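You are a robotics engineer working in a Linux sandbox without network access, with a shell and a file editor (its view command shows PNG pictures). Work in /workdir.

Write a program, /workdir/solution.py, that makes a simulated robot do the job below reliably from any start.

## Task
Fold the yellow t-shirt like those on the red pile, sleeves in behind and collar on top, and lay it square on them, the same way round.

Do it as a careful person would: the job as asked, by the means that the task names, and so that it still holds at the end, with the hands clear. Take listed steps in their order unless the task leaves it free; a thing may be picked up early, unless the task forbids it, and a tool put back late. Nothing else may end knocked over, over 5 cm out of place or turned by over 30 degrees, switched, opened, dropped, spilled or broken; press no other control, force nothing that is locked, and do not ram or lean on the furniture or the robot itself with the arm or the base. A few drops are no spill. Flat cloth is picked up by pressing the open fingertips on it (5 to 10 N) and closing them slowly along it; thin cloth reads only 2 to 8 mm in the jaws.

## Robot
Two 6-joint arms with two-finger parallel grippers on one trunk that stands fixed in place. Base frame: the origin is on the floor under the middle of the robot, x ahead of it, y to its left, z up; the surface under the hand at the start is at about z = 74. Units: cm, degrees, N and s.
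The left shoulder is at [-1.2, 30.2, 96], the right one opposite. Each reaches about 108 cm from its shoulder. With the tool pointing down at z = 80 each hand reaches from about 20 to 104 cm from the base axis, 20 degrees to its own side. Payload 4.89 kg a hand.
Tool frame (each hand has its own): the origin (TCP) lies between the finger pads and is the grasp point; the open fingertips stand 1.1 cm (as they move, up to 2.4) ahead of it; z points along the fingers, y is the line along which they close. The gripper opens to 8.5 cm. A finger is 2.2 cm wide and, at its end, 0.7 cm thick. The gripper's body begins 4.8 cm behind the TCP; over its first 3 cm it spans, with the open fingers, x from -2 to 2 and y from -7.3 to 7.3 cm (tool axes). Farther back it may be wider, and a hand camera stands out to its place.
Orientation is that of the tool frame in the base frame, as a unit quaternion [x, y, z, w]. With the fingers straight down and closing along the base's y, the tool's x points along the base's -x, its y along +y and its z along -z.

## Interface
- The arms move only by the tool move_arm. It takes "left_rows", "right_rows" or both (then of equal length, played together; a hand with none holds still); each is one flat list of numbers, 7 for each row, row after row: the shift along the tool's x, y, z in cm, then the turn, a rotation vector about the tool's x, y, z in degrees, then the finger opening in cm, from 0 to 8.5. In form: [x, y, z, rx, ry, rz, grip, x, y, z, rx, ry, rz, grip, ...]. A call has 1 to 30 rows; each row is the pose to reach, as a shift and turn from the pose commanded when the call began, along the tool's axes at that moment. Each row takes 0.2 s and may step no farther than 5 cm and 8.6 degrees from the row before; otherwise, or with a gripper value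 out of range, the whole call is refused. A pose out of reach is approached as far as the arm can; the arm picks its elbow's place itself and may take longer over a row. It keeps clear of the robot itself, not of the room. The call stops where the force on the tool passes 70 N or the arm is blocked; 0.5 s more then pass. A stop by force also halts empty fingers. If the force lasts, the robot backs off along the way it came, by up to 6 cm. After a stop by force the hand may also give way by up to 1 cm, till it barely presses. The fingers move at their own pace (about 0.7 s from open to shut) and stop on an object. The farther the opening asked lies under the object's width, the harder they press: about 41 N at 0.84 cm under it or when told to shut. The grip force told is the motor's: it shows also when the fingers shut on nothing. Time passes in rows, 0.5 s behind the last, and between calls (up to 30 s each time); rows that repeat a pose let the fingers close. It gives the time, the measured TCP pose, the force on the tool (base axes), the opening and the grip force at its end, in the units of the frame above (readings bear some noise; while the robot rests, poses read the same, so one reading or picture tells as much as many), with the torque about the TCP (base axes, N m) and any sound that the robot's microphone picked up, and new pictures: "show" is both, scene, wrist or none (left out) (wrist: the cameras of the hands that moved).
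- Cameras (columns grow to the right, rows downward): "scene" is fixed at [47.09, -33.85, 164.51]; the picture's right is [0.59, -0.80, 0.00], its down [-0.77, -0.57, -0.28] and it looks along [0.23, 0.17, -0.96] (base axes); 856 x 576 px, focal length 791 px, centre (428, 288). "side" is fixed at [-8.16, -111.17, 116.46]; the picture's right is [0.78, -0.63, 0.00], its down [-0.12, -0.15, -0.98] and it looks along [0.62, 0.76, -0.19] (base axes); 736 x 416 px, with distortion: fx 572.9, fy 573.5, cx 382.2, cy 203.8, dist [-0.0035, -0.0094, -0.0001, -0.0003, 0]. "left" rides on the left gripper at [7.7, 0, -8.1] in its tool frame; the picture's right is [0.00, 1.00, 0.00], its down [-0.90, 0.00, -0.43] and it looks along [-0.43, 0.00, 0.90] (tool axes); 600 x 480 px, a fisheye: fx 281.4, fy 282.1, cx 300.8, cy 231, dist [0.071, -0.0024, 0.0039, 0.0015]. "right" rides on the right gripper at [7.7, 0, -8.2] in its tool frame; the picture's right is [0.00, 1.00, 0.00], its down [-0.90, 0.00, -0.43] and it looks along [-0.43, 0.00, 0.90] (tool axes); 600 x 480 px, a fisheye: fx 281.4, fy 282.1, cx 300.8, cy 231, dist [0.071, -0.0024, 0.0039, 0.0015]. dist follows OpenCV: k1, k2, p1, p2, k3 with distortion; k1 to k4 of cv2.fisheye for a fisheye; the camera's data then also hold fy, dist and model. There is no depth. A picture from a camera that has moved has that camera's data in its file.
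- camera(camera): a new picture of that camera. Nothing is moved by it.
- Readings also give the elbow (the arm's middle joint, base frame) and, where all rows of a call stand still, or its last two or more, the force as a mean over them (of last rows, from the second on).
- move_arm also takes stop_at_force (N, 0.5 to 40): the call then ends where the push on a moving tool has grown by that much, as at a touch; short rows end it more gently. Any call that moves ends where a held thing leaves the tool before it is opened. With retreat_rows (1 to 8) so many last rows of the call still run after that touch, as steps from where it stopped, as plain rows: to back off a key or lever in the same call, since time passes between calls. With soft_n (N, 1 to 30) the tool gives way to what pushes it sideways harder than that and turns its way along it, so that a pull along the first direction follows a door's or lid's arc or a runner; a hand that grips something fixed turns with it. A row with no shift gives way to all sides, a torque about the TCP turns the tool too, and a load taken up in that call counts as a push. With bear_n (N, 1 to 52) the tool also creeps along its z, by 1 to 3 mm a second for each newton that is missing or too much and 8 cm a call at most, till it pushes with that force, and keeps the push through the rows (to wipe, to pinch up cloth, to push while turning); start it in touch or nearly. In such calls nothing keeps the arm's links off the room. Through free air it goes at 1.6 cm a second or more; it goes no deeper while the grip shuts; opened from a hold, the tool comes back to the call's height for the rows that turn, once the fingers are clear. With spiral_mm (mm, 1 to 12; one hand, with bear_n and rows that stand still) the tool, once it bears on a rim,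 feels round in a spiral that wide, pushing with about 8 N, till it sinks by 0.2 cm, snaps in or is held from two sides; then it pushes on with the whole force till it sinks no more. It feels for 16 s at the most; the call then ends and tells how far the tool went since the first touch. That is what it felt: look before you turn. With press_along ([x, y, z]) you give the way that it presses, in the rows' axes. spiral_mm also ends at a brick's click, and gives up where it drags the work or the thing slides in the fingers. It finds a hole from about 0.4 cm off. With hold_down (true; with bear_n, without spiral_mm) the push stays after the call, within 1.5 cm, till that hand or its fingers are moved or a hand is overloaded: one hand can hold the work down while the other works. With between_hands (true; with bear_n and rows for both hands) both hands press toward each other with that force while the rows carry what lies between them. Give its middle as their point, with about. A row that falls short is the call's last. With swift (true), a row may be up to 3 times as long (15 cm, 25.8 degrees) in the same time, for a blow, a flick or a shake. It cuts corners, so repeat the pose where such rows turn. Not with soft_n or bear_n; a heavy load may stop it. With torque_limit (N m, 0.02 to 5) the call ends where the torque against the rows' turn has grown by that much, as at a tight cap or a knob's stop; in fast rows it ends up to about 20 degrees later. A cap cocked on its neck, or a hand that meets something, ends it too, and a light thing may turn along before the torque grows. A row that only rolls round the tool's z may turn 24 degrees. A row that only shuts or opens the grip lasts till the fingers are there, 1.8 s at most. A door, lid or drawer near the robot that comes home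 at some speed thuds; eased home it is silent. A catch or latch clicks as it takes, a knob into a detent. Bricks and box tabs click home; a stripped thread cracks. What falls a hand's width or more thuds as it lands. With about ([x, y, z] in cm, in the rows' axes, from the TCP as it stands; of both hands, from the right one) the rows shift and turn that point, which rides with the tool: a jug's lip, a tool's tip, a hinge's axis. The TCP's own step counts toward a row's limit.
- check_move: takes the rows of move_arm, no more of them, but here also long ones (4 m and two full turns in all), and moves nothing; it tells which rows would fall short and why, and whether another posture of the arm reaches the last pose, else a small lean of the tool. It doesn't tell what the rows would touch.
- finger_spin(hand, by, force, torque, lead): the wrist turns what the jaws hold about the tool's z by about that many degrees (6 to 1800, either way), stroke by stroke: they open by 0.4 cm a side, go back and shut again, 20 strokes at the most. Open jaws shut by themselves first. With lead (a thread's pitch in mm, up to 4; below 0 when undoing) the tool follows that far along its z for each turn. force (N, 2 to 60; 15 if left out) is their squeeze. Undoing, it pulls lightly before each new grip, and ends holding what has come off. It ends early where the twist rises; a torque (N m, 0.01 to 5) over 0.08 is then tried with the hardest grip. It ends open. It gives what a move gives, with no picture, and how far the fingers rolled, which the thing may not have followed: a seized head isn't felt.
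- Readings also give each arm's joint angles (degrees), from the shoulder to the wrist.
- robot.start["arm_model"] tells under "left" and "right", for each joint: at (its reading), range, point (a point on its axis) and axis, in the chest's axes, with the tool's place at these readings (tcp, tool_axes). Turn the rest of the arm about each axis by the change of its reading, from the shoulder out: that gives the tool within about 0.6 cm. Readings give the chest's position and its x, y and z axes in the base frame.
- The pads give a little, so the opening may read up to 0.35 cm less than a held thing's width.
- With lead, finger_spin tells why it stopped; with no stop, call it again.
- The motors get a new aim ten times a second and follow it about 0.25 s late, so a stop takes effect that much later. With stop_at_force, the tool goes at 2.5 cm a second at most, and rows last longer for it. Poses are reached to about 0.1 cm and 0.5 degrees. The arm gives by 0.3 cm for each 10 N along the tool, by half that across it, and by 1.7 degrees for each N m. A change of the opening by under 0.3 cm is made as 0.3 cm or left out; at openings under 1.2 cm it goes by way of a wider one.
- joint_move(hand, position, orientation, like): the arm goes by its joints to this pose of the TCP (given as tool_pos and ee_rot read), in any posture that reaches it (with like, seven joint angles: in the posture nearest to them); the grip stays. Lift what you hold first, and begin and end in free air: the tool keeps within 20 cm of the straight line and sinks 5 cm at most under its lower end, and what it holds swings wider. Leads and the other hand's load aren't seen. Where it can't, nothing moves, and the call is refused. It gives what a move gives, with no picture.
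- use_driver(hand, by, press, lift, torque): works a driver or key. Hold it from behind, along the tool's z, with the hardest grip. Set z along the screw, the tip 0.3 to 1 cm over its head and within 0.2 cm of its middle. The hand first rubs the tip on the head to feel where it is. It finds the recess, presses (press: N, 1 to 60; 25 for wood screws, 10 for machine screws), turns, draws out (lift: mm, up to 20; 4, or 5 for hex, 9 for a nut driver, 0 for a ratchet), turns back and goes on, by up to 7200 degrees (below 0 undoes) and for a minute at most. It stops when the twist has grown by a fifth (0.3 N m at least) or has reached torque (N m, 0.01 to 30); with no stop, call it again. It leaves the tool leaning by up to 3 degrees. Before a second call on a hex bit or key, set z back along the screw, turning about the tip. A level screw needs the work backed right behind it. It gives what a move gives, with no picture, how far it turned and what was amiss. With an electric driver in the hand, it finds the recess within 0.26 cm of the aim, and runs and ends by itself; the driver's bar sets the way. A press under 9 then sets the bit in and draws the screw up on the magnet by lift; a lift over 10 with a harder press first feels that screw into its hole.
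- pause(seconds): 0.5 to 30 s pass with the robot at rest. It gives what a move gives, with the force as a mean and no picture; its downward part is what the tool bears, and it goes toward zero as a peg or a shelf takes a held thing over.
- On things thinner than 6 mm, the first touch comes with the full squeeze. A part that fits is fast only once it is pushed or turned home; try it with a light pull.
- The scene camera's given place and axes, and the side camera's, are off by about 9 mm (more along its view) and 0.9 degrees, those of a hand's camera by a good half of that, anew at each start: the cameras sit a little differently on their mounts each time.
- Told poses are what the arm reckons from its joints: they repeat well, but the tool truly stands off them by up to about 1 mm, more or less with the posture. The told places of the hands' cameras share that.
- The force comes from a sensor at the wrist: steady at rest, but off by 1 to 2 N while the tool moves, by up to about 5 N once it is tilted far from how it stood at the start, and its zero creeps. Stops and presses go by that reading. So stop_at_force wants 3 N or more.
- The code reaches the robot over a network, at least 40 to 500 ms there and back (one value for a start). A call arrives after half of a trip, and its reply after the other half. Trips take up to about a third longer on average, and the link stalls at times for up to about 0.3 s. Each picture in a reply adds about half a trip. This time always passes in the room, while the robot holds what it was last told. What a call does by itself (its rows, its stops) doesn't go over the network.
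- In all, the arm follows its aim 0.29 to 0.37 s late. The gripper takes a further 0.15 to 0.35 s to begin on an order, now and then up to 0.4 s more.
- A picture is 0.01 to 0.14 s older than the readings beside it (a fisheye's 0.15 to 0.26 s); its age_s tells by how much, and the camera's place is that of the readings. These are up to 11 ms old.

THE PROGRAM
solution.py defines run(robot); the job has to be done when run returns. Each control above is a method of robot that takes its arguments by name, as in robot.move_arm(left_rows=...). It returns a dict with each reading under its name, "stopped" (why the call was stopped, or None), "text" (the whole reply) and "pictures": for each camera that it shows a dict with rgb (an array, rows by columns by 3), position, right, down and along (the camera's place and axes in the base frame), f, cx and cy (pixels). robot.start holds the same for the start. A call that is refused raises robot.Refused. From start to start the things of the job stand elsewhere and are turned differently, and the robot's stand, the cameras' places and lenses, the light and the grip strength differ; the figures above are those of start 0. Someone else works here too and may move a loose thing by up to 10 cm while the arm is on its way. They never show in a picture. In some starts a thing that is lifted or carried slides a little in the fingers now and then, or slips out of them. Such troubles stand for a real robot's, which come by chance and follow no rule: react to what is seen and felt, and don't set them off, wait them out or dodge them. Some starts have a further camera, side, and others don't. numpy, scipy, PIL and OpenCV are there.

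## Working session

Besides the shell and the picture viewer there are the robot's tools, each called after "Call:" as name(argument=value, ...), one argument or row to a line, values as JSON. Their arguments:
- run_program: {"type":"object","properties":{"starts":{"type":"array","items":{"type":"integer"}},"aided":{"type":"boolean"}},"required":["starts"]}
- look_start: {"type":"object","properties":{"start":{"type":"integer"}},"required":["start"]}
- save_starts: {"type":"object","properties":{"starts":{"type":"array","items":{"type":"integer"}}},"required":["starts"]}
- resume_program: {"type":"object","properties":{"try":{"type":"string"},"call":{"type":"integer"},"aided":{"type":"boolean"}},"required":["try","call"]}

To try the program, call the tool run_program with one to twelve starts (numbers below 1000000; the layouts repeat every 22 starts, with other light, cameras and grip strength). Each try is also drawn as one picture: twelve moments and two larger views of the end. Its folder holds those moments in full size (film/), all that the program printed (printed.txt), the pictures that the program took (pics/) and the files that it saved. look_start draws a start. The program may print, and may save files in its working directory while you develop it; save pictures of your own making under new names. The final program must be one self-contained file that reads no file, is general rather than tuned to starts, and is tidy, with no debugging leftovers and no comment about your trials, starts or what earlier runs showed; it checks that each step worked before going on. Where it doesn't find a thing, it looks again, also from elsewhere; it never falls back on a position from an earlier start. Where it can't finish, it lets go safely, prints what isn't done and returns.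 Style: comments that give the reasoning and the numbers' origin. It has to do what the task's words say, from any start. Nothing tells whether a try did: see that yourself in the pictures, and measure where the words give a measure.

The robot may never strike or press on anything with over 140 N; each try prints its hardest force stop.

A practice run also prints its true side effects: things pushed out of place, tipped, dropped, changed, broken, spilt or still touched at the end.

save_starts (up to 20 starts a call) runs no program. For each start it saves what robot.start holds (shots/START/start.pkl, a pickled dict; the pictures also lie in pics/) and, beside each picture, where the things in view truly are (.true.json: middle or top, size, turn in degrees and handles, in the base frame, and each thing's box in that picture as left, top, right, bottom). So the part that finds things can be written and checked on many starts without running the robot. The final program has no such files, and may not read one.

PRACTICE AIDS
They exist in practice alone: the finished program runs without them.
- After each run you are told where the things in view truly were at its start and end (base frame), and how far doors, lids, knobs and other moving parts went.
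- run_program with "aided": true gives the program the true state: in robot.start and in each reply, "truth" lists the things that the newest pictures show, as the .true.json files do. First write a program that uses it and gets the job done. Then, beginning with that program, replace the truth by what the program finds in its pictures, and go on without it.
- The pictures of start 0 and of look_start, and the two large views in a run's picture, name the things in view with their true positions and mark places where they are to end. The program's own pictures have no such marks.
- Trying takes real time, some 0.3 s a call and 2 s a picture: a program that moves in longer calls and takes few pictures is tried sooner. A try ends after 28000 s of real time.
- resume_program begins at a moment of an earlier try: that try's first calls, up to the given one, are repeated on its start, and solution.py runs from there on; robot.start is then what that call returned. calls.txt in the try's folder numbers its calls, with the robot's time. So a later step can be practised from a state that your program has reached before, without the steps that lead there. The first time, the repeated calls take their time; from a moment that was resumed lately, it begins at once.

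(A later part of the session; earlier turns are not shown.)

```bash
cd /workdir && cat src/d_hands.py
```

```text
# ---------------------------------------------------------------- hands at the table

class Hands:
    """Looking at the table and pinching cloth on it, in the table's frame.

    x runs along the near edge from the corner by the wall, y into the table,
    z up from its top. A hand is placed by its shut fingertips.
    """

    TABLE = 74.0      # the robot's data give the table's height roughly; it is then felt
    DEADLINE = 1400.0  # s; the job takes 210, and each fresh go from a heap about 300 more
    PRESS = 0.38      # the arm gives 0.3 cm per 10 N: about 5 N with open fingers, 12 N shut
    PINCH = 4.0       # this opening gathers a pleat 2 cm high, which fills the pads
    CLEAR = 4.5       # from a pinch to the pile: the open finger's outside, at the pile's height
    HOLDING = 0.12    # empty jaws read under 0.05 cm, two layers of the shirt 0.2 or more
    # Corners of the gripper's body and of its camera, in the tool's frame.
    HULL = np.array([(x, s * y, z) for s in (-1, 1) for x, y, z in
                     ((2, 7.3, -5), (-2, 7.3, -5), (-4.5, 4.5, -12), (10.5, 2.5, -8))])

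    def __init__(self, robot):
        self.rig = Rig(robot)
        self.arms = self.rig.arms
        self.pile, self.pile_top = None, 4.0   # a guess, until the top has been felt

    def room(self, hand, pose, other=None):
        """What is left of the arm's reach, and of its way to the wall, its own base and the other wrist."""
        arm, p, fingers = self.arms[hand], pose[:3], pose[3:6]
        wrist = p - fingers * arm.hand
        room = min(arm.spare(p, fingers) - 1.5, p[0] + (self.HULL @ arm.axes(pose)[0]).min(),
                   norm((wrist - arm.base)[:2]) - 29.0)   # the arm refuses to fold up closer than 28 cm
        if hand == "left":
            # The forearm, about 5.5 cm thick to each side, runs one wrist offset nearer the wall than the hand.
            room = min(room, wrist[0] - abs(arm.offset) - 5.5)
        if other is not None:
            room = min(room, norm(wrist - other[:3] + other[3:6] * arm.hand) - 17.0)
        return room

    def first_with_room(self, hand, poses, other=None):
        options = []
        for pose in poses:
            options.append((self.room(hand, pose, other), pose))
            if options[-1][0] >= 0:
                break
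        return max(options, key=lambda option: option[0])[1]

    def pose(self, hand, xy, z, front=heading(90), level=False, other=None, aim=False):
        """The fingertips' lowest point at (xy, z), the jaws closing across `front`.

        Where the arm needs it the hand leans away from the shoulder or toward the
        wall; with `level` only in the plane of `front`, so both fingertips touch alike,
        and with `aim` about the table's point, so the camera keeps it in view.
        """
        arm, front = self.arms[hand], unit(front)
        away = np.asarray(xy) - arm.base[:2]
        turns = (0, 30, 60, 90) if hand == "left" else (0, 30, 180)
        ways = [front * np.sign(front @ away)] if level else [heading(angle_of(away) + a) for a in turns]

        def leaned(tilt, toward):
            fingers = leaning(tilt, toward)
            tips = at(xy, 0) - z * fingers if aim else at(xy, z + FINGER * math.sin(math.radians(tilt)))
            return arm.pose(tips - TIP * fingers, fingers, front)

        return self.first_with_room(hand, (leaned(t, way) for t in range(0, 70, 3) for way in ways), other)

    def poses(self, level=False, **spots):
        """Poses for spots (xy, z, front); the right wrist makes way for the left."""
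        poses = {}
        for hand in sorted(spots):
            poses[hand] = self.pose(hand, *spots[hand], level=level, other=poses.get("left"))
        return poses

    def front_for(self, hand, xy, wish, either=True):
        """The front nearest to the wish with which the hand can pinch at xy.

        Leaning by over 36 degrees would bring the hand's camera down on the table.
        """
        def cost(front):
            pose = self.pose(hand, xy, 0, front, level=True)
            tilt = math.degrees(math.acos(min(1.0, -pose[5])))
            short = max(0.0, -self.room(hand, pose))
            off = math.degrees(math.acos(min(1.0, abs(front @ unit(wish)))))
            return off + 0.6 * tilt + 10 * max(0.0, tilt - 36) + 100 * short + 0.05 * abs(pose[6])

        angles = np.r_[np.arange(-60, 61, 10), np.arange(120, 241, 10) if either else []]
        return min((heading(angle_of(wish) + a) for a in angles), key=cost)

    def tips(self, hand):
        return self.rig.tcp(hand) + TIP * self.rig.axes(hand)[:, 2]

    def front(self, hand):
        return -self.rig.axes(hand)[:2, 0]

    def holds(self, hand):
        return self.rig.grip[hand] == 0 and self.rig.width(hand) > self.HOLDING

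    def go(self, **move):
        return self.rig.plan().go(**move)

    def run(self, plan, look=False, **options):
        """Carry out a plan; raises Trouble unless the hands arrive with what they held."""
        held = [h for h in self.arms if self.holds(h)]
        stopped = plan.run(look, **options)
        note(self.rig, stopped, plan)  # DEV
        for hand in held:
            if self.rig.grip[hand] == 0 and not self.holds(hand):
                raise Spoilt(f"the shirt slipped from the {hand} hand")
        if stopped and "stop_at_force" not in options:
            raise Trouble(stopped)
        if not stopped and max(norm(plan.state[h][:3] - self.rig.tcp(h)) for h in plan.used) > 2.5:
            raise Trouble("an arm fell short of its aim")
        return stopped

    def parked(self):
        """The left hand clear of the right arm's way, and farther from the wall than its forearm reaches."""
        return self.pose("left", (36, -34), 26)

    def view(self, hand, centre=(48, 28), span=(52, 36), z=0.3, scale=5.0):
        view = TopView(self.rig.picture(hand), np.subtract(centre, span), np.add(centre, span), z, scale)
        show(view)  # DEV
        return view

    def look_at(self, xy, z, front=heading(90), **others):
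        """Take a picture with the right hand's open fingers over xy."""
        self.run(self.go(right=self.pose("right", xy, z, front, aim=True), grip=OPEN, ease=2, **others).wait(1), look=True)

    def look(self):
        """The whole working area; from 50 cm up the camera sees 60 cm between the picture's top and the fingers."""
        if self.rig.time() > self.DEADLINE:
            raise Lost("too much time has gone")
        for xy in ((35, 26), (65, 22)):
            self.look_at(xy, 50, left=self.parked())
            self.follow_pile()
            view = self.view("right")
            if view.area(view.shirt()) > 60:
                return view
        raise Lost("the yellow shirt is nowhere on the table")

    def follow_pile(self):
        """Whether the right hand's newest picture shows that the pile has been moved."""
        before = self.pile.centre
        self.pile.follow(TopView(self.rig.picture("right"), before - 28, before + 28, self.pile_top - 1, 4.0))
        return self.pile.centre is not before

    def feel(self, xy, z):
        """The height of the surface at xy, found with a light touch within 3 cm of z."""
        self.run(self.go(right=[self.pose("right", xy, z + 12), self.pose("right", xy, z + 3)], grip=0.0, ease=2).wait(1))
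        touched = self.run(self.go(right=self.pose("right", xy, z - 3), speed=2), stop_at_force=3.5)
        height = self.tips("right")[2]
        self.run(self.go(right=self.pose("right", xy, z + 10)))
        if not touched:
            raise Trouble("the fingers met nothing where the pictures show a surface")
        return height

    def find_table(self):
        """Lay the working frame on the table's corner, looking from 65 cm above it."""
        rig = self.rig
        rig.set_frame(np.zeros(3), np.eye(3))
        for bearing, distance in ((-3, 54), (-30, 54), (-15, 40), (-55, 50)):
            xy = rig.right.base[:2] + distance * heading(bearing)
            self.run(self.go(right=rig.right.pose(at(xy, self.TABLE + 56), front=heading(bearing - 42))).wait(1), look=True)
            found = find_table(rig.picture("right"), self.TABLE)
            if found:
                corner, along = found
                rig.set_frame(at(corner, self.TABLE), np.column_stack([at(along, 0), at(left_of(along), 0), UP]))
                return
        raise Lost("no table with a yellow shirt and a red pile was found")

    def survey(self):
        """Find the table and the pile, feel their heights, and correct the right camera's given place."""
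        rig = self.rig
        self.find_table()
        view = self.view("right", (60, 28), (64, 36))
        free = view.depth(view.bare()) * (abs(view.grid - (40, 28)) < 18).all(2)
        pile = view.grid[view.pile()].mean(0)
        self.run(self.go(left=self.parked(), right=self.pose("right", (40, 28), 30)))
        rig.set_frame(rig.origin + UP * self.feel(view.peak(free), 0), rig.frame)

        # From one spot, facing two opposite ways, the camera's mounting error shifts the pile opposite ways.
        places = []
        for front in (heading(180), heading(0)):
            self.look_at(pile + 7.7 * front, 34, front)
            view = self.view("right", pile, 30, self.pile_top - 1)
            places.append(view.grid[view.pile()].mean(0))
        error = (places[0] - places[1]) / 2
        if norm(error) < 2:
            rig.camera_shift["right"] += at(error, 0) @ rig.axes("right")
        log("table", rig.origin, "camera", error, places)  # DEV
        pile = np.mean(places, 0)
        self.pile_top = self.feel(pile, self.pile_top)

        # An error along the camera's view would scale the pile, and shows as a shift between two views.
        first, second = (self.pile_from(pile, aside).centre for aside in (-7, 7))
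        error = (second[0] - first[0]) / 14 * (rig.picture("right").place[2] - self.pile_top + 1)
        if abs(error) < 2:
            rig.camera_shift["right"] += error * UP @ rig.axes("right")
        log("height", error, first, second)  # DEV
        self.measure_pile(pile)

    def pile_from(self, xy, aside=0.0):
        """Look straight down on the pile, whose rounded edges lie 1 cm under its top."""
        self.look_at(xy + (aside, 6), self.pile_top + 24)
        view = self.view("right", xy, 28, self.pile_top - 1, 8.0)
        mask = view.pile()
        return Box(view.outline(mask), collar_end(view, mask))

    def measure_pile(self, xy):
        """Measure the pile, again from nearer if it has been moved."""
        for _ in range(3):
            self.pile = self.pile_from(xy)
            log("pile", self.pile_top, self.pile.centre, angle_of(self.pile.axis), self.pile.width, self.pile.length)  # DEV
            if norm(self.pile.centre - xy) < 4:
                return
            xy = self.pile.centre
        raise Trouble("the pile couldn't be measured")

    def close_tip(self, hand, tip):
        """A tip that was seen from afar, found again in the hand's newest picture."""
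        view = self.view(hand, tip.place, 16, 1.0, 8.0)
        inside = ndimage.binary_erosion(view.seen, iterations=4)
        tips = [t for t in find_tips(view.outline(view.shirt()))
                if t.out @ tip.out > 0.4 and view.sample(inside, t.place[None])[0] > 0.9]
        if not tips:
            raise Trouble("a corner of the shirt is no longer where it was")
        return max(tips, key=lambda t: 0.5 * (t.place - tip.place) @ tip.out - norm(t.place - tip.place))

    def pinch(self, opening=PINCH, floor=0.0, **spots):
        """Press the open fingertips on the cloth and shut them along it; spots are (xy, front)."""
        def poses(z):
            return self.poses(True, **{h: (xy, floor + z, front) for h, (xy, front) in spots.items()})

        self.run(self.rig.plan().go(**through(poses(10), poses(3)), grip=opening, ease=2)
                 .go(**poses(-self.PRESS), speed=7).wait(1).grip(**dict.fromkeys(spots, 0.0)))
        missed = [h for h in spots if not self.holds(h)]
        if missed:
            self.run(self.rig.plan().grip(**dict.fromkeys(spots, opening)).go(**poses(10)))
            raise Trouble(f"the {missed[0]} hand caught no cloth")

    def release(self, *hands, sweep=np.zeros(2), **rises):
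        """Open just enough to free the pleat, and rise clear of it; a low sweep first rolls it out flat."""
        def moved(share, up):
            return self.poses(**{h: (self.tips(h)[:2] + share * sweep, self.tips(h)[2] + (up or share * rises.get(h, 4.0)),
                                     self.front(h)) for h in hands})

        self.run(self.rig.plan().grip(**dict.fromkeys(hands, 2.5)).go(**through(moved(1, 0), moved(1.2, 8)), speed=15))

    def let_go(self):
        """Free both hands. What one still holds is drawn out over the table, so that its corners show."""
        holding = [h for h in self.arms if self.holds(h)]
        others = [h for h in self.arms if h not in holding[-1:]]
        self.release(*others)
        if holding:
            hand = holding[-1]
            away = {"left": self.parked()} if hand == "right" else {"right": self.pose("right", (75, 25), 40)}
            here = self.tips(hand)
            path = [self.pose(hand, here[:2], max(here[2], 25), self.front(hand)), self.pose(hand, (42, 21), 54),
                    self.pose(hand, (34, 17), 28), self.pose(hand, (18, 10), 3)]
            self.run(self.go(**{hand: path}, **away, ease=4))
            self.release(hand)
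```

```bash
cd /workdir && cat src/e_spread.py
```

```text
# ---------------------------------------------------------------- spreading

class Spreader(Hands):
    """Turns a heap into a shirt that lies flat on its face, hem toward the robot.

    Hung from any point, the shirt's lowest point is a corner. Hung from a cuff,
    that is the far hem corner or the other cuff; hung from both, the lowest
    corner on the left hand's side shares a side seam with what that hand holds.
    Held by this pair the shirt hangs flat, and is laid down like a tablecloth.
    """

    DIAGONAL = norm(Layout.CUFF + Layout.HEM)
    LEFT_REACH = 21.0   # how far into the table the left hand can pinch, leaning by 30 degrees
    # The ways of the hem corner and the cuff in laying the shirt down, 35.5 cm apart, which leaves
    # the seam just slack. They begin as high as the shirt hangs and end by the wall, so the far side
    # is dragged straight over the last 5 cm. Drawing back toward the robot unfolds the collar.
    LAYING = [((44, 12, 49), (50, 46.5, 57)), ((50, 14, 47), (60, 48, 54)), ((47, 13, 35), (53, 47.5, 42)),
              ((36, 10.5, 21), (38, 45.5, 27)), ((24, 8, 9), (22, 43, 12)), ((17, 7, 4), (12, 42, 5)),
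              ((12.5, 6, 2.5), (5.2, 41, 2.5))]

    def spread(self):
        """Returns the layout, once the shirt lies smooth and face down."""
        for laid in range(8):
            view = self.look()
            layout = Layout(view)
            log("layout", layout.origin, angle_of(layout.axis), layout.top_misfit, layout.misfits, layout.sleeves, layout.face_up, view.area(view.shirt()))  # DEV
            # A smooth shirt fits its pattern to about 1 cm. The far side may be rumpled: folding draws it out.
            smooth = layout.top_misfit < 1.35 + 0.05 * laid and layout.fits(-1, 2.8) and layout.fits(1, 4.0)
            # Taking the far side turns the shirt over; by the wall the hands must lean, and pinch less neatly.
            sides = [side for side in (1, -1) if self.can_take(layout, side)]
            if len(sides) == 2 and smooth and not layout.face_up and layout.axis[1] > 0.97:
                return layout
            if sides:
                self.pinch_side(layout, sides[0])
            else:
                self.take_from_heap(view)
            self.lay_out()
        raise Trouble("the shirt wouldn't lie flat")

    def can_take(self, layout, side):
        """Whether two thirds of the shirt lie open, with a side's two corners a seam apart and within reach."""
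        if layout.area < 1130 or layout.sleeves[side] < 19 or layout.edge(side, 4, 4) < 8:
            return False
        hem, cuff = layout.place(list(layout.holds(side).values()))
        return 0.5 < hem[1] < 17 and 29 < norm(cuff - hem) < 41

    def pinch_side(self, layout, side, opening=Hands.PINCH):
        spots = {h: layout.place(spot) for h, spot in layout.holds(side).items()}
        spots["left"] += layout.axis * max(0.0, 1.8 - spots["left"][1])   # the fingers must land on the table
        for xy in spots.values():
            xy += side * left_of(layout.axis) * max(0.0, self.CLEAR - self.pile.beyond(xy))
        spots = {h: (xy, self.front_for(h, xy, layout.axis, either=False)) for h, xy in spots.items()}
        self.pinch(opening, **spots)
        return spots

    def take_from_heap(self, view):
        """Ends with a hem corner in the left hand and the cuff of the same side in the right."""
        tip = self.lowest_tip(view)
        for _ in range(6):
            if not (tip and self.pick(tip)):
                self.grab()
            tip, length = self.trail(self.DIAGONAL)
            if length > 36 and tip.place[1] > self.LEFT_REACH - 4:
                tip, length = self.trail(length + 1)
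            if length < 36 or tip.place[1] > self.LEFT_REACH:
                # That hold was far from any corner, but the trailing end is one.
                self.put_down("right", tip.place + 0.6 * length * heading(60), left=self.parked())
                continue
            self.pinch_left(tip)
            near, far = self.third_corners(length)
            # A cuff or a hem corner hangs 17 to 21 cm low; the collar's points hang less low, and are blunter.
            low = near and near.depth > 15
            if low and far and norm(near.place - far.place) > 29:
                # Only the hem's corners lie so far apart (32 cm), so both hands had cuffs.
                tip = Tip(np.array([11.0, 6.0]), heading(215), 90)
                self.put_down("left", tip.place - 1.1 * tip.out)
                if self.pick(tip):
                    return self.swing_round(near)
                tip = None
            elif low and length > 46 and not (far and far.turn > near.turn + 8):
                # Closing across the cuff's edge, and turning back from there, leaves the sleeve untwisted.
                return self.pinch(right=(near.place - 1.6 * near.out, heading(angle_of(near.out) + 55)))
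            else:
                # The right hand had a hem corner or the collar: begin again from the likeliest cuff.
                tip = max(filter(None, (near, far)), key=lambda t: t.turn, default=None)
                self.put_down("left", self.tips("left")[:2] + (2, 3))
        raise Trouble("no two corners of the shirt were found")

    def put_down(self, hand, xy, **others):
        self.run(self.go(**{hand: self.pose(hand, xy, 3.5)}, **others, ease=2))
        self.release(hand)

    def pinch_left(self, tip):
        spot = tip.place - 1.1 * tip.out
        self.pinch(left=(spot, self.front_for("left", spot, heading(np.clip(angle_of(-tip.out), 65, 115)), False)))

    def swing_round(self, hem):
        """Carry the held cuff beyond its hem corner, with the seam slack, and take that corner with the left hand."""
        lifted = self.pose("right", self.tips("right")[:2], 14, self.front("right"))
        self.run(self.go(right=[lifted, self.pose("right", hem.place + (2, 27), 14)], ease=2)
                 .go(left=self.pose("left", hem.place - (1, 5), 20), grip=OPEN, ease=2).wait(1), look=True)
        self.pinch_left(self.close_tip("left", hem))

    def free_tips(self, view):
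        """Tips where the hand has room beside the wall, the table's edge and the pile."""
        return [t for t in find_tips(view.outline(view.shirt()))
                if t.place[0] > 7 and t.place[1] > 2 and self.pile.beyond(t.place) > self.CLEAR]

    def lowest_tip(self, view):
        """The heap's likeliest corner: the sharpest of those that lie flat, as a fold's open end does not."""
        ring = view.outline(view.shirt())
        middle = np.maximum(ring.mean(0), (20, 8))
        pictures = []
        for aside in (-8, 8):
            self.look_at(middle + (aside, 3), np.clip(1.2 * np.ptp(ring[:, 1]), 26, 50))
            pictures.append(self.rig.picture("right"))
        near = TopView(pictures[1], middle - 40, middle + 40, 0.0, 8.0)
        show(near)  # DEV
        tips = sorted(self.free_tips(near), key=lambda t: -t.turn)[:5]
        if not tips:
            return None
        places = np.array([triangulate(pictures[1], pictures[0], tip.place) for tip in tips])
        log("tips", [(p, round(t.turn)) for t, p in zip(tips, places)])  # DEV
        # A corner turns by about 90 degrees; a centimetre of height counts as much as 20 of them.
        best = np.argmax([min(t.turn, 95) - 20 * max(0.0, z - np.percentile(places[:, 2], 25)) for t, z in zip(tips, places[:, 2])])
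        return Tip(places[best, :2], tips[best].out, tips[best].turn)

    def pick(self, tip):
        """Pinch a tip with the right hand, after a last close look in case the shirt has moved; False on a miss."""
        front = self.front_for("right", tip.place, tip.out)
        self.look_at(tip.place + 2 * tip.out + 2 * front, 16, front, left=self.parked())
        try:
            tip = self.close_tip("right", tip)
            spot = tip.place - 1.1 * tip.out
            if self.pile.beyond(spot) > self.CLEAR:
                self.pinch(right=(spot, self.front_for("right", spot, front, either=False)))
                return True
        except Trouble as trouble:
            print("taking the shirt elsewhere:", trouble)
        return False

    def grab(self):
        """Pinch the shirt where it is broadest, also on the pile, with the height found by touch."""
        def broadest(view):
            # Over the pile's edge, only one finger would bear on the cloth.
            free = (view.grid > (6, 1)).all(2) & (abs(self.pile.beyond(view.grid)) > 3)
            return view.peak(view.depth(view.shirt() & free))

        self.look_at(broadest(self.look()) + (0, 6), 34)
        xy = broadest(self.view("right", z=2.0))
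        floor = self.feel(xy, 2 + self.pile_top * (self.pile.beyond(xy) < 0))
        self.pinch(floor=floor, right=(xy, self.front_for("right", xy, heading(90))))
        # Straight up, so that the shirt doesn't drag the pile along.
        self.run(self.go(right=self.pose("right", xy, 40, self.front("right")), ease=2))

    def trail(self, expected):
        """Hang the shirt from the right hand and draw it out; returns the trailing corner and its distance."""
        here, height = self.tips("right")[:2], max(12, self.tips("right")[2])
        # If it hangs as long as expected, the corner ends within the left hand's reach.
        # The shirt passes to the left of the pile.
        start, way = np.array([24.0, 3.5]), heading(60)
        middle = np.array([32.0, 18.0])   # should the shirt slip, it falls well inside the table
        high = expected + 8
        self.run(self.go(right=[self.pose("right", here, height, self.front("right")),
                                self.pose("right", (here + middle) / 2, 40, heading(150)),
                                self.pose("right", middle, high - 3, heading(150)),
                                self.pose("right", start, high, heading(150))], left=self.parked(), ease=6))
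        # The hand goes aside faster than down, so the lower end trails from its first touch and can't bunch up.
        self.run(self.go(right=[self.pose("right", start + 3 * way, high - 6, heading(150)),
                                self.pose("right", start + 0.385 * expected * way, 0.79 * expected, heading(150)),
                                self.pose("right", start + 0.77 * expected * way, 0.475 * expected, heading(120)),
                                self.pose("right", start + (expected + 4) * way, 15)],
                         left=[self.parked(), self.parked(), self.pose("left", start + (7, -12), 28),
                               self.pose("left", start + (6, 2), 24)], ease=3).wait(1), look=True)
        view = self.view("left", start + 15 * way, 28)
        tip = min(find_tips(view.outline(view.shirt())), key=lambda t: t.place @ way)
        length = norm(self.tips("right") - at(tip.place, 0))
        log("trail", tip.place, tip.out, tip.turn, length)  # DEV
        return tip, length

    def third_corners(self, length):
        """Hang the shirt from both hands and lay it toward the wall; the right hand then lets go.

        Returns the lowest corners of the left hand's half and of the right hand's, where there are any.
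        """
        way = heading(80)

        def both(x, z):
            # A shorter hold leaves room on the table for a sleeve that sticks out past the left hand.
            left = np.array([x, np.clip(self.DIAGONAL - length, 1, 9)])
            return self.poses(left=(left, z), right=(left + (length - 1) * way, z, heading(100)))

        self.run(self.go(**through(both(34, 22), both(37, 42)), ease=4).wait(1))
        self.run(self.go(**through(both(31, 32), both(16, 14)), ease=3).grip(right=OPEN))
        self.look_at((44, 26), 34)
        view = self.view("right")
        halves = [], []
        for tip in find_tips(view.outline(view.shirt())):
            tip.depth, along = (tip.place - self.tips("left")[:2]) @ sides_of(way)
            if tip.depth > 9:   # the rest is cloth that hung from the hands
                halves[int(along > length / 2)].append(tip)
        log("third", [(t.place, round(t.turn), (t.place - self.tips("left")[:2]) @ sides_of(way)) for half in halves for t in half])  # DEV
        return [max(half, key=lambda t: t.depth, default=None) for half in halves]

    def lay_out(self):
        """Hang the shirt from the held side, and lay it down toward the wall."""
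        middle = (self.tips("left")[0] + self.LAYING[0][0][0]) / 2
        lifted = self.poses(left=((middle, 7), 28), right=((middle + 6, 38), 34, heading(60)))
        steps = [self.poses(left=(hem[:2], hem[2]), right=(cuff[:2], cuff[2], heading(95))) for hem, cuff in self.LAYING]
        self.run(self.go(**through(lifted, *steps[:2]), ease=5).wait(2))
        self.run(self.go(**through(*steps[2:]), ease=3))
        self.release("left", "right")
```

```bash
cd /workdir && cat src/f_fold.py
```

```text
# ---------------------------------------------------------------- folding and stacking

class Folder(Spreader):
    """Folds the sides in and the hem up, then turns the packet over on to the pile."""

    OVERHANG = 7.3   # of the fold, past the table's edge; any more would hang straight down
    NIP = 3.0        # a fold bears little weight, and a smaller pleat leaves less of a lump
    NEAT = 2.5       # the task's allowance in size and place
    axis = heading(90)   # from the hem to the collar, as last seen

    def half_widths(self):
        """At the hem, which ends underneath and must stay hidden, and at the cuff, which must cross the middle."""
        return {"left": self.pile.width / 2 - 0.9, "right": self.pile.width / 2 - 0.3}

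    def fold_right(self):
        layout = self.spread()
        # Drawn 8 cm from the wall, the other side can be pinched with upright hands.
        room = self.pile.beyond(layout.place(np.linspace(Layout.HEM, Layout.HALF[5], 12))).min()
        self.fold_side(layout, 1, self.half_widths(), np.clip(room - 3, 2, 8))

    def fold_left(self):
        layout = Layout(self.look(), (-1,))
        halves = self.half_widths()
        right = {"left": layout.edge(1, 4), "right": layout.edge(1, Layout.CUFF[1])}
        log("layout", layout.origin, angle_of(layout.axis), layout.misfits, layout.sleeves, right, halves)  # DEV
        error = right["right"] - halves["right"]
        if not layout.fits(-1, 1.8) or abs(error) > 3.2:
            raise Spoilt("the first side isn't folded straight")
        # Half of the first fold's error goes into the width, and half into the collar's place.
        # The outer sleeve draws its shoulder in when the packet hangs, so this side is left wider.
        extra = {"left": 0.5, "right": 1.1}
        self.fold_side(layout, -1, {h: 2 * halves[h] - right[h] + error / 2 + extra[h] for h in halves})

    def fold_side(self, layout, side, halves, draw=0.0):
        """Carry the hem corner and the cuff over the fold's line in low arcs, after drawing them outward."""
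        spots = self.pinch_side(layout, side, self.NIP)
        (hem, hem_front), (cuff, cuff_front) = spots.values()
        out, steps = -side * left_of(layout.axis), []
        if draw > 0:
            def drawn(hem, share, z):
                """Raised cloth sags, and so draws the shirt by a quarter of its height more."""
                return self.poses(left=(hem + out * (share * draw - z / 4), z, hem_front),
                                  right=(cuff + out * (share * draw - z / 8 - 1.3), z / 2 + 5.2, cuff_front))

            # Wherever a rumple had left the hem corner, it goes where the pattern has it.
            proper = layout.place(Layout.HEM + Layout.INSIDE)
            steps = [drawn(hem, 0, 4), drawn((hem + proper) / 2, 0.6, 6), drawn(proper, 1, 1.5), drawn(proper, 1, 1.5)]
            spots["left"] = proper, hem_front
            halves = dict(halves, left=halves["left"] - 0.7)   # the hem stretches, and follows less far
        # The pinch gathers a little of the way.
        # With a radius under 2.2 cm the hem's narrow flap wouldn't turn over.
        radius = {h: max(2.2, (xy - layout.origin) @ out - halves[h] - 0.4) for h, (xy, _) in spots.items()}
        # A taut side seam would drag the armpit over too far, and a slack one would leave the waist wide.
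        # It lies right with the pinches 33 cm apart, less what jaws that close aslant have gathered from it.
        apart = (cuff - spots["left"][0]) @ layout.axis + abs(hem_front @ out) + abs(cuff_front @ out)
        drop = {"left": 0.0, "right": np.clip(apart - 33, -0.5, 5)}
        log("fold", spots, radius, drop, draw)  # DEV

        def swung(a):
            return self.poses(**{h: (xy + out * (draw - radius[h] * (1 - math.cos(a))) - layout.axis * drop[h] * math.sin(a / 2),
                                     min(0.9 * radius[h] + 0.5, 7) * math.sin(a) + 1.3 * a / math.pi, front)
                                 for h, (xy, front) in spots.items()})

        steps += [swung(a) for a in np.radians(range(60 if steps else 30, 181, 30))]
        self.run(self.go(**through(*steps), speed=18, ease=2))
        self.release("left", "right", sweep=-3.5 * out, left=3.0, right=1.2)

    def fold_half(self):
        """Draw the strip toward the robot by its hem, and fold that up over the table's edge."""
        view = self.look()
        strip = Box(view.outline(view.shirt()), heading(90))
        axis = self.axis = strip.axis
        log("strip", strip.centre, angle_of(axis), strip.width, strip.length, strip.beyond(strip.ring).max(), strip.beyond(strip.ring).min())  # DEV
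        show(view, [], [strip.corners()])  # DEV
        if (abs(strip.width - self.pile.width) > self.NEAT or abs(strip.length - Layout.COLLAR[1]) > 4
                or strip.beyond(strip.ring).max() > 3 or axis[1] < 0.93):
            raise Spoilt("the sides aren't folded to the pile's width")
        spots = {}
        for hand, side in (("left", -1), ("right", 1)):
            inward = side * left_of(axis)
            corner = strip.ring[np.argmax(strip.ring @ (-inward - axis))]
            hem = (strip.ring[abs((strip.ring - corner) @ inward - 1.7) < 1.1] @ axis).min()
            # The near finger lands on the hem's very edge, as a stub left hanging would curl under.
            spots[hand] = (corner + 1.7 * inward + (hem - corner @ axis + self.PINCH / 2 + 0.1) * axis, inward)
        self.pinch(**spots)
        collar, length = strip.point(0, 1), self.pile.length + 1.3
        # Where the collar has to stop, and where the fold then comes to lie.
        stop = collar - axis * (collar[1] / axis[1] - length + self.OVERHANG)
        fold = stop - length * axis
        # From the fold to each pinch, less what the pinch gathers and the fold's roundness.
        flap = {h: (collar - xy) @ axis - length - 3.1 for h, (xy, _) in spots.items()}
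        log("half", spots, stop, flap)  # DEV

        def both(share, extra, z):
            return self.poses(**{h: (xy + axis * ((fold - xy) @ axis + share * flap[h] + extra), z, front)
                                 for h, (xy, front) in spots.items()})

        # The hem is drawn high, or the strip's own weight would pull it off the table.
        # From 20 cm up it sags in a chain's curve that is 10 cm longer than it is wide.
        start = (spots["left"][0] - fold) @ axis
        self.run(self.go(**through(both(0, start - 2, 6), both(0, start - 9, 14), both(-1, 6.6, 20)), speed=18, ease=3))
        self.run(self.go(**through(both(0, -3, 23), both(0.35, 0, 21.5), both(0.7, 0, 14), both(0.92, 0, 7), both(1, 0, 2.8)),
                         speed=20, ease=2))
        self.release("left", "right", sweep=4.5 * axis, left=2.0, right=2.0)

    def jaws(self, xy, z, axis, tilt, front):
        """The right hand leaning along an axis with one finger above the other; less, if the arm has no room."""
        def leaned(t):
            return self.arms["right"].pose(at(xy, z) - TIP * leaning(t, axis), leaning(t, axis), front)

        return self.first_with_room("right", map(leaned, np.arange(tilt, -30, -2)))

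    def stack(self):
        """Clamp the packet's overhanging fold, hang it, turn it round, and lay it on the pile collar first."""
        self.run(self.go(left=self.pose("left", (30, -48), 34), right=self.pose("right", (45, 15), 30), grip=OPEN, ease=2))
        self.measure_pile(self.pile.centre)
        spot, axis, hang = self.find_clamp()
        side = left_of(axis)
        # The overhang droops 4 cm. The open lower fingertip, 2.5 cm behind and 3.7 cm under the shut ones' place,
        # passes beneath it to 0.9 cm from the table, and swings it up and out.
        before, *scoop = (self.jaws(spot + x * axis, z, axis, 73, side) for x, z in ((-7, -2), (1.1, -0.9), (0, 2.7)))
        self.run(self.go(right=[self.jaws(spot - 12 * axis, 20, axis, 35, side), before], ease=2)
                 .go(right=scoop[0], speed=12).wait(1).go(right=scoop[1], speed=10).wait(1))
        self.run(self.rig.plan().grip(right=0.0), look=True)
        if not self.holds("right"):
            self.run(self.go(right=before, grip=OPEN))
            raise Trouble("the jaws missed the packet")
        # Lifted with a leaning hand, the packet's wings would fall forward into pleats. So the hand swings
        # past upright while the far half still lies flat. Ways and heights are shares of the hanging length.
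        lift = ((0.06, 0.3, 45), (0.24, 0.5, 12), (0.55, 0.68, -25), (0.85, 0.88, -15), (0.95, 1.0, 0), (0.95, 1.3, 0))
        self.run(self.go(right=[self.jaws(spot + x * hang * axis, z * hang, axis, tilt, side) for x, z, tilt in lift],
                         speed=14, ease=2))
        self.lay_on_pile(hang)

    def find_clamp(self):
        """Where the fingertips go on the packet, its direction, and the length that will hang from them."""
        self.look_at((26, 10), 36)
        view = self.view("right", (30, 10), (34, 26), 1.5, 8.0)
        if view.area(view.shirt()) < 200:
            raise Spoilt("the packet is no longer at the table's edge")
        packet = Box(view.outline(view.shirt()), self.axis)
        # The strip showed its direction better. More than 5 degrees aslant, the arm would meet the robot's body.
        axis = heading(np.clip((2 * angle_of(self.axis) + angle_of(packet.axis)) / 3, 85, 95))
        edge = near_edge(view, packet.centre[0])
        # Shut this far in, the jaws hold the sleeves too; from a shallow hold the hanging packet rolls up.
        spot = packet.centre + axis * (edge + 0.5 - packet.centre[1]) / axis[1]
        depth, hang = (spot - packet.point(0, -1)) @ axis, (packet.point(0, 1) - spot) @ axis
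        log("packet", packet.centre, angle_of(axis), packet.width, packet.length, packet.beyond(packet.ring).max(), "edge", edge, depth, hang)  # DEV
        show(view, [spot], [packet.corners()])  # DEV
        if abs(packet.width - self.pile.width) > self.NEAT + 0.7 or abs(hang + self.OVERHANG - 1 - self.pile.length) > 3 or depth < 2:
            raise Spoilt("the packet isn't folded to the pile's size")
        return spot, axis, hang

    def lay_on_pile(self, hang):
        pile, top = self.pile, self.pile_top

        def above(run, z, tilt):
            """`run` is the way from the pile's collar end toward the robot."""
            return self.jaws(pile.point(0, 1) - pile.axis * run, top + z, pile.axis, tilt, -left_of(pile.axis))

        # The packet's lower end hangs 2.5 cm nearer the robot than the fingers.
        hover = above(-2.6, hang + 4, 0)
        halfway = self.pose("right", (self.tips("right")[:2] + hover[:2]) / 2, top + hang + 5)
        self.run(self.go(right=[halfway, hover], ease=6).wait(2), look=True)
        if self.follow_pile():
            self.run(self.go(right=above(-2.6, hang + 4, 0), ease=6).wait(1))
        # The collar touches down before the hand leans, or the shoulders would curl under. A nearly taut arc
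        # then leaves no crease. Leaning by over 50 degrees would bring the knuckles down on the pile.
        arc = ((-0.09, 0.97, 0), (0.15, 0.9, 15), (0.38, 0.78, 35), (0.62, 0.6, 48), (0.85, 0.36, 50))
        path = [above(run * hang, z * hang, tilt) for run, z, tilt in arc] + [above(hang + 1.5, 1.5, 50)]
        self.run(self.go(right=path, speed=14, ease=2))
        self.run(self.rig.plan().grip(right=3.0).go(right=[above(pile.length + 3.5, 4, 44), above(pile.length + 5.5, 12, 20)], speed=12))

    def inspect(self):
        """While there is time for two more goes, 0.3 cm of the allowance is kept for errors of measurement."""
        self.look_at(self.pile.centre + (0, 6), self.pile_top + 26)
        view = self.view("right", self.pile.centre, 24, self.pile_top + 1.2, 10.0)
        if view.area(view.shirt()) < 100:
            raise Spoilt("the shirt isn't on the pile")
        found = faults(view, self.pile, self.NEAT - 0.3 * (self.rig.time() < self.DEADLINE / 2))
        if found:
            too_late = self.rig.time() > self.DEADLINE - 200
            raise (Lost if too_late else Spoilt)("the shirt is on the pile, but not neat, for " + " and ".join(found))

    def do_job(self):
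        """Each step first looks whether the one before it worked; after a mishap it is tried again."""
        steps = [self.survey, self.fold_right, self.fold_left, self.fold_half, self.stack, self.inspect]
        done = 0
        for attempt in range(20):
            try:
                if attempt and done:
                    self.let_go()
                for step in steps[done:]:
                    step()
                    done += 1
                return
            except Lost:
                raise
            except Exception as trouble:   # also a refused move, or an outline that no shape can be fitted to
                print("trying again:", trouble)
                log("TROUBLE", trouble, "" if isinstance(trouble, Trouble) else __import__("traceback").format_exc())  # DEV
                if isinstance(trouble, Spoilt) or any(map(self.holds, self.arms)):
                    done = min(done, 1)
        raise Lost("too many steps went wrong")


def run(robot):
    folder = Folder(robot)
    try:
        folder.do_job()
        print("The yellow shirt lies folded on the pile.")
    except Lost as reason:
        print("Not done: the yellow shirt doesn't lie neatly folded on the pile, as", reason)
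        if any(map(folder.holds, folder.arms)):
            try:
                folder.let_go()
            except (Trouble, robot.Refused) as trouble:
                print("Letting go of the shirt failed too:", trouble)
```

```bash
cd /workdir && cat devhooks.py exp.py exp_full.py lg.sh ed1.py t17.py t19.py fake.py; ls runs | tail -20
```

```text
import os, time, re, pickle
_F=[]; _init=Hands.__init__
def _i(self,robot): _init(self,robot); _F.append(self)
Hands.__init__=_i
_t0=time.time(); _log=open('log.txt','a'); _n=[0]
np.set_printoptions(precision=1,suppress=True,linewidth=200)
START=int((re.search(r'start(\d+)',os.getcwd()) or [0,0])[1])
Rig.force=lambda self,hand: np.array(self.now[hand + '_ft_force']) @ self.frame
def log(*a): print(*a,file=_log,flush=True)
def note(rig,stopped,plan):
    o=['t%.1f rt%d rows%d'%(rig.now['time_s'],time.time()-_t0,sum(len(l['left']) for l in plan.legs))]
    for h in rig.arms:
        z=rig.axes(h)[:,2]
        o+=[h[0],rig.tcp(h)+TIP*z,'tilt%d roll%d w%.2f'%(math.degrees(math.acos(min(1,-z[2]))),rig.pose(h)[6],rig.width(h)),'F',rig.force(h)]
    log(*o,stopped or '')
    for h in plan.used:
        if norm(plan.state[h][:3]-rig.tcp(h))>1: log('   SHORT',h,plan.state[h][:3],rig.tcp(h),' | '.join(l for l in rig.now['text'].split('\n') if not re.match(r'(time_s|left_|right_|chest|truth)',l))[:400])
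    extra=[l for l in rig.now['text'].split('\n') if not re.match(r'(time_s|left|right|chest|truth)',l)]
    if extra and not stopped: log('   TEXT',' | '.join(extra)[:300])
    for t in rig.now.get('truth') or []:
        if 'yellow' in t['name']: log('   truth',*((np.array(t['own_corners']+[t['neck']])-rig.origin)@rig.frame),t['lies_open'],t['top_z'])
    if _F and rig.origin[2]:
        np.savez('frame.npz',o=rig.origin,f=rig.frame)
        f=_F[0]; pickle.dump(dict(o=rig.origin,f=rig.frame,shift=rig.camera_shift,top=f.pile_top,pile=f.pile and f.pile.__dict__),open('state.pkl','wb'))
def show(view,marks=(),lines=()):
    im=view.rgb.copy(); im[~view.seen]=im[~view.seen]//2
    for x in range(-10,110,10):
        for y in range(-10,70,10): cv2.circle(im,tuple(view.cells((x,y)).astype(int)),1,(255,255,255),-1)
    for m in marks: cv2.circle(im,tuple(view.cells(m).astype(int)),3,(255,0,255),1)
    for l in lines: cv2.polylines(im,[view.cells(l).astype(np.int32)],True,(0,0,255),1)
    _n[0]+=1; cv2.imwrite('top%02d.png'%_n[0],im[::-1,:,::-1])

def resumed(robot,run):
    f=Folder(robot); z=pickle.load(open(f'/workdir/runs/{run}/state.pkl','rb')); f.rig.set_frame(z['o'],z['f']); f.rig.camera_shift=z['shift']; f.pile_top=z['top']
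    f.pile=Box.__new__(Box); f.pile.__dict__.update(z['pile']); return f
RUN=int((re.search(r'/(\d+)_',os.getcwd()) or [0,0])[1])
_lt=Spreader.lowest_tip; _first=[1]
def _tip(self,view):
    if not _first: return _lt(self,view)
    _first.pop()
    if START%2==0: return None
    best=_lt(self,view); ft=self.free_tips
    self.free_tips=lambda v:[t for t in ft(v) if norm(t.place-best.place)>6]
    t=_lt(self,view); del self.free_tips
    return t
Spreader.lowest_tip=_tip
Hands.DEADLINE=480
# compact log: lg.sh RUN [from-line-regex]
sed -E -e 's/ rt[0-9]+ rows[0-9]+//' -e 's/F \[[^]]*\]//g' -e 's/np.float64//g' -e 's/array//g' -e 's/([0-9]\.[0-9])[0-9]{3,}/\1/g' -e 's/ +/ /g' -e 's/\[ /[/g' -e 's/tilt/t/g' -e 's/roll/r/g' runs/$1/log.txt | grep -v "${3:- truth}" | cut -c1-${2:-170}
import re
def sub(f,a,b):
    s=open(f).read(); assert s.count(a)==1,(f,a,s.count(a)); open(f,'w').write(s.replace(a,b))
def between(f,a,b,new):
    s=open(f).read(); i=s.index(a); j=s.index(b,i) if b else len(s); open(f,'w').write(s[:i]+new+s[j:])
from fake import *
import sys
def setup(R):
    r=Fake(1); f=Folder(r); r.rig=f.rig
    z=pickle.load(open(f'runs/{R}/state.pkl','rb')); f.rig.set_frame(z['o'],z['f']); f.pile_top=z['top']
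    f.pile=Box.__new__(Box); f.pile.__dict__.update(z['pile']); return f,z
def thirds(R,z):
    out=[]
    for p in sorted(glob.glob(f'runs/{R}/pics/*_right.png')):
        c=json.load(open(p[:-4]+'.json')); q=(np.array(c['position'])-z['o'])@z['f']
        if norm(q-(44,18.3,44.5))<1.5: out.append(p)
    return out
if __name__=='__main__':
  import dev
  for R in ['042_start49','042_start50','042_start67','042_start70']+['048_start10%d'%i for i in range(4)]:
    f,z=setup(R); L=[];last=0
    for l in open(f'runs/{R}/log.txt'):
        if l.startswith('trail'): last=float(l.split()[-1])
        if l.startswith('third'): L.append(last)
    P=thirds(R,z); print(R,len(P),len(L))
    dev.note=lambda *a:None; dev.log=lambda *a:None
    for p,length in zip(P,L):
        f.rig.picture=lambda h: Picture(loadcam(p),z['o'],z['f'])
        near,far=f.third_corners(length)
        low=near and near.depth>15
        k='CC' if low and far and norm(near.place-far.place)>29 else 'HC' if low and length>46 and not (far and far.turn>near.turn+8) else 'again'
        print('  ',p[-13:],round(length,1),k,*[t and (t.place.round(),round(t.depth),round(t.turn)) for t in (near,far)])
from t17 import *
for R in ('042_start67','048_start102','049_start107'):
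    f,z=setup(R); a=f.rig.right
    print(R,a.base,f.rig.left.base,a.upper,a.fore,a.hand,a.link,a.offset,'pile',f.pile.centre,f.pile.corners()[:,0].min())
    for xy,zz in (((5.2,41),2.5),((7.2,41),2.5),((9.2,41),2.5),((9.2,39),2.5),((5.2,41),7),((12,42),5)):
        p=f.pose('right',xy,zz,heading(95)); print('  ',xy,zz,'tilt',round(math.degrees(math.acos(-p[5]))),'room',round(f.room('right',p),1),'end',a.chain(p[:3],p[3:6])[1])
"""kinematic dry run: replays rows, no pictures"""
from dev import *
class Fake:
    Refused=RuntimeError
    def __init__(s,i=0):
        s.start=shot(i); s.now={k:v for k,v in s.start.items()}; s.t=0; s.rig=None
    def move_arm(s,**a):
        now=dict(s.now); n=0
        for h in('left','right'):
            if h+'_rows' in a:
                rows=np.array(a[h+'_rows']).reshape(-1,7); n=len(rows); assert n<=30
                p=np.array(now[h+'_tool_pos']); R=Rotation.from_quat(now[h+'_ee_rot'])
                P=p+R.apply(rows[:,:3]); Q=R*Rotation.from_rotvec(rows[:,3:6],degrees=True)
                if s.rig:
                    rg=s.rig; sp=min(rg.arms[h].spare((x-rg.origin)@rg.frame,q.as_matrix()[:,2]@rg.frame) for x,q in zip(P,Q))
                    if sp<0.5: print('   !! reach',h,round(sp,1))
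                now[h+'_tool_pos']=list(P[-1]); now[h+'_ee_rot']=list(Q[-1].as_quat()); now[h+'_grip_width']=max(rows[-1,6],0.3)
        s.t+=n*0.2+0.7; now['time_s']=s.t; now['stopped']=None; s.now=now; return now
039_start45
040_start45
041_start45
042_start49
042_start50
042_start67
042_start70
043_start67
044_start67
045_start67
046_start45
047_start67
048_start100
048_start101
048_start102
048_start103
049_start104
049_start105
049_start106
049_start107
```

```bash
cd /workdir && cat tv.py idn.py t15.py t18.py; ls shots; sh lg.sh 049_105 220 | grep -v '^t[0-9]' | tail -30
```

```text
"""tv.py COLS W RUN:i,j : saved top views, cropped to the yellow"""
import sys,cv2,numpy as np,glob
from mont import mont
ims=[];lab=[];c=int(sys.argv[1]);w=int(sys.argv[2])
for a in sys.argv[3:]:
    run,idx=a.split(':'); fs=sorted(glob.glob(f'runs/{run}/top*.png'))
    for i in idx.split(','):
        try: f=fs[int(i)]
        except IndexError: continue
        im=cv2.imread(f); b,g,r=[im[...,k].astype(float)+2 for k in range(3)]
        m=cv2.morphologyEx(((b/g<0.5)&(r/g<1.8)&(g>40)).astype(np.uint8),cv2.MORPH_OPEN,np.ones((7,7)))
        if m.any():
            ys,xs=np.nonzero(m); s=int(max(np.ptp(ys),np.ptp(xs))*0.5*1.3)+5; cy,cx=(ys.min()+ys.max())//2,(xs.min()+xs.max())//2
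            im=cv2.getRectSubPix(im,(2*s,2*s),(float(cx),float(cy)))
        ims.append(cv2.resize(im,(w,w),interpolation=cv2.INTER_CUBIC)); lab.append(run.replace('_start','s')+' '+f[-6:-4])
cv2.imwrite('v/a.png',mont(ims,min(c,len(ims)),w,lab))
"""idn.py RUN : which part of the shirt is held / trails at each step"""
import sys,re,numpy as np
names=['hemA','hemB','cufC','cufD','neck']
def arr(s): return [np.array([float(x) for x in m.split()]) for m in re.findall(r'\[([^\[\]]*)\]',s)]
for run in sys.argv[1:]:
    print('==',run); T=None; L=R=None; t=0
    def near(p,n=2):
        if T is None: return '?'
        d=[np.linalg.norm(q[:len(p)]-p) for q in T]; o=np.argsort(d)[:n]
        return ' '.join('%s%.0f'%(names[i],d[i]) for i in o)
    for l in open(f'runs/{run}/log.txt'):
        if l.startswith('   truth'): T=arr(l)
        elif re.match(r't\d',l):
            a=arr(l); L,R=a[0],a[2]; t=l.split()[0]; w=re.findall(r' w([\d.-]+)',l)
        elif l.startswith('trail'):
            a=arr(l); print(t,'trail R=',near(R),'| tip',a[0],near(a[0]),'| len',l.split()[-1][:4],'w',w[1])
        elif l.startswith('third'):
            a=[np.array([float(x) for x in m.split(',')]) for m in re.findall(r'array\(\[([^\]]*)\]',l)]
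            print(t,'   third L=',near(L),'|',[(near(a[i],1),tuple(a[i+1].round().astype(int).tolist())) for i in range(0,len(a),2) if a[i+1][0]>6])
        elif l.startswith(('layout','TROUBLE')): print(t,re.sub(r'np.float64|(?<=\.\d)\d+','',l)[:130].strip())
from fake import *
import time
r=Fake(1); f=Folder(r); r.rig=f.rig
z=pickle.load(open('runs/042_start67/state.pkl','rb')); f.rig.set_frame(z['o'],z['f']); f.pile_top=z['top']
f.pile=Box.__new__(Box); f.pile.__dict__.update(z['pile'])
def pic(run,n): f.rig.picture=lambda h: Picture(loadcam(f'runs/{run}/pics/{n:03d}_right.png'),z['o'],z['f'])
R='042_start67'
pic(R,45); t=time.process_time(); f.fold_right(); print('cpu',time.process_time()-t)
pic(R,51); f.fold_left()
pic(R,56); f.fold_half()
pic(R,66); f.measure_pile=lambda xy:None; f.stack()
pic(R,76); t=time.process_time()
try: f.inspect()
except Spoilt as e: print(e)
print('cpu',time.process_time()-t)
print(f.lowest_tip(f.look())); f.feel=lambda xy,z:print('feel',xy,z) or 5.; f.grab()
pic('045_start67',82); f.inspect()
from t17 import *
R='048_start101'; f,z=setup(R)
cur={'left':'051','right':'058'}
f.rig.picture=lambda h: Picture(loadcam(f'runs/{R}/pics/{cur[h]}_{h}.png'),z['o'],z['f'])
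f.lowest_tip=lambda v:Tip(np.array([21,16.]),heading(180),90)
f.close_tip=lambda h,t:t
f.look(); f.take_from_heap(None); f.lay_out()
0
1
10
11
12
13
14
15
16
17
18
19
2
20
21
22
23
3
4
5
6
7
8
9sed: can't read runs/049_105/log.txt: No such file or directory
```

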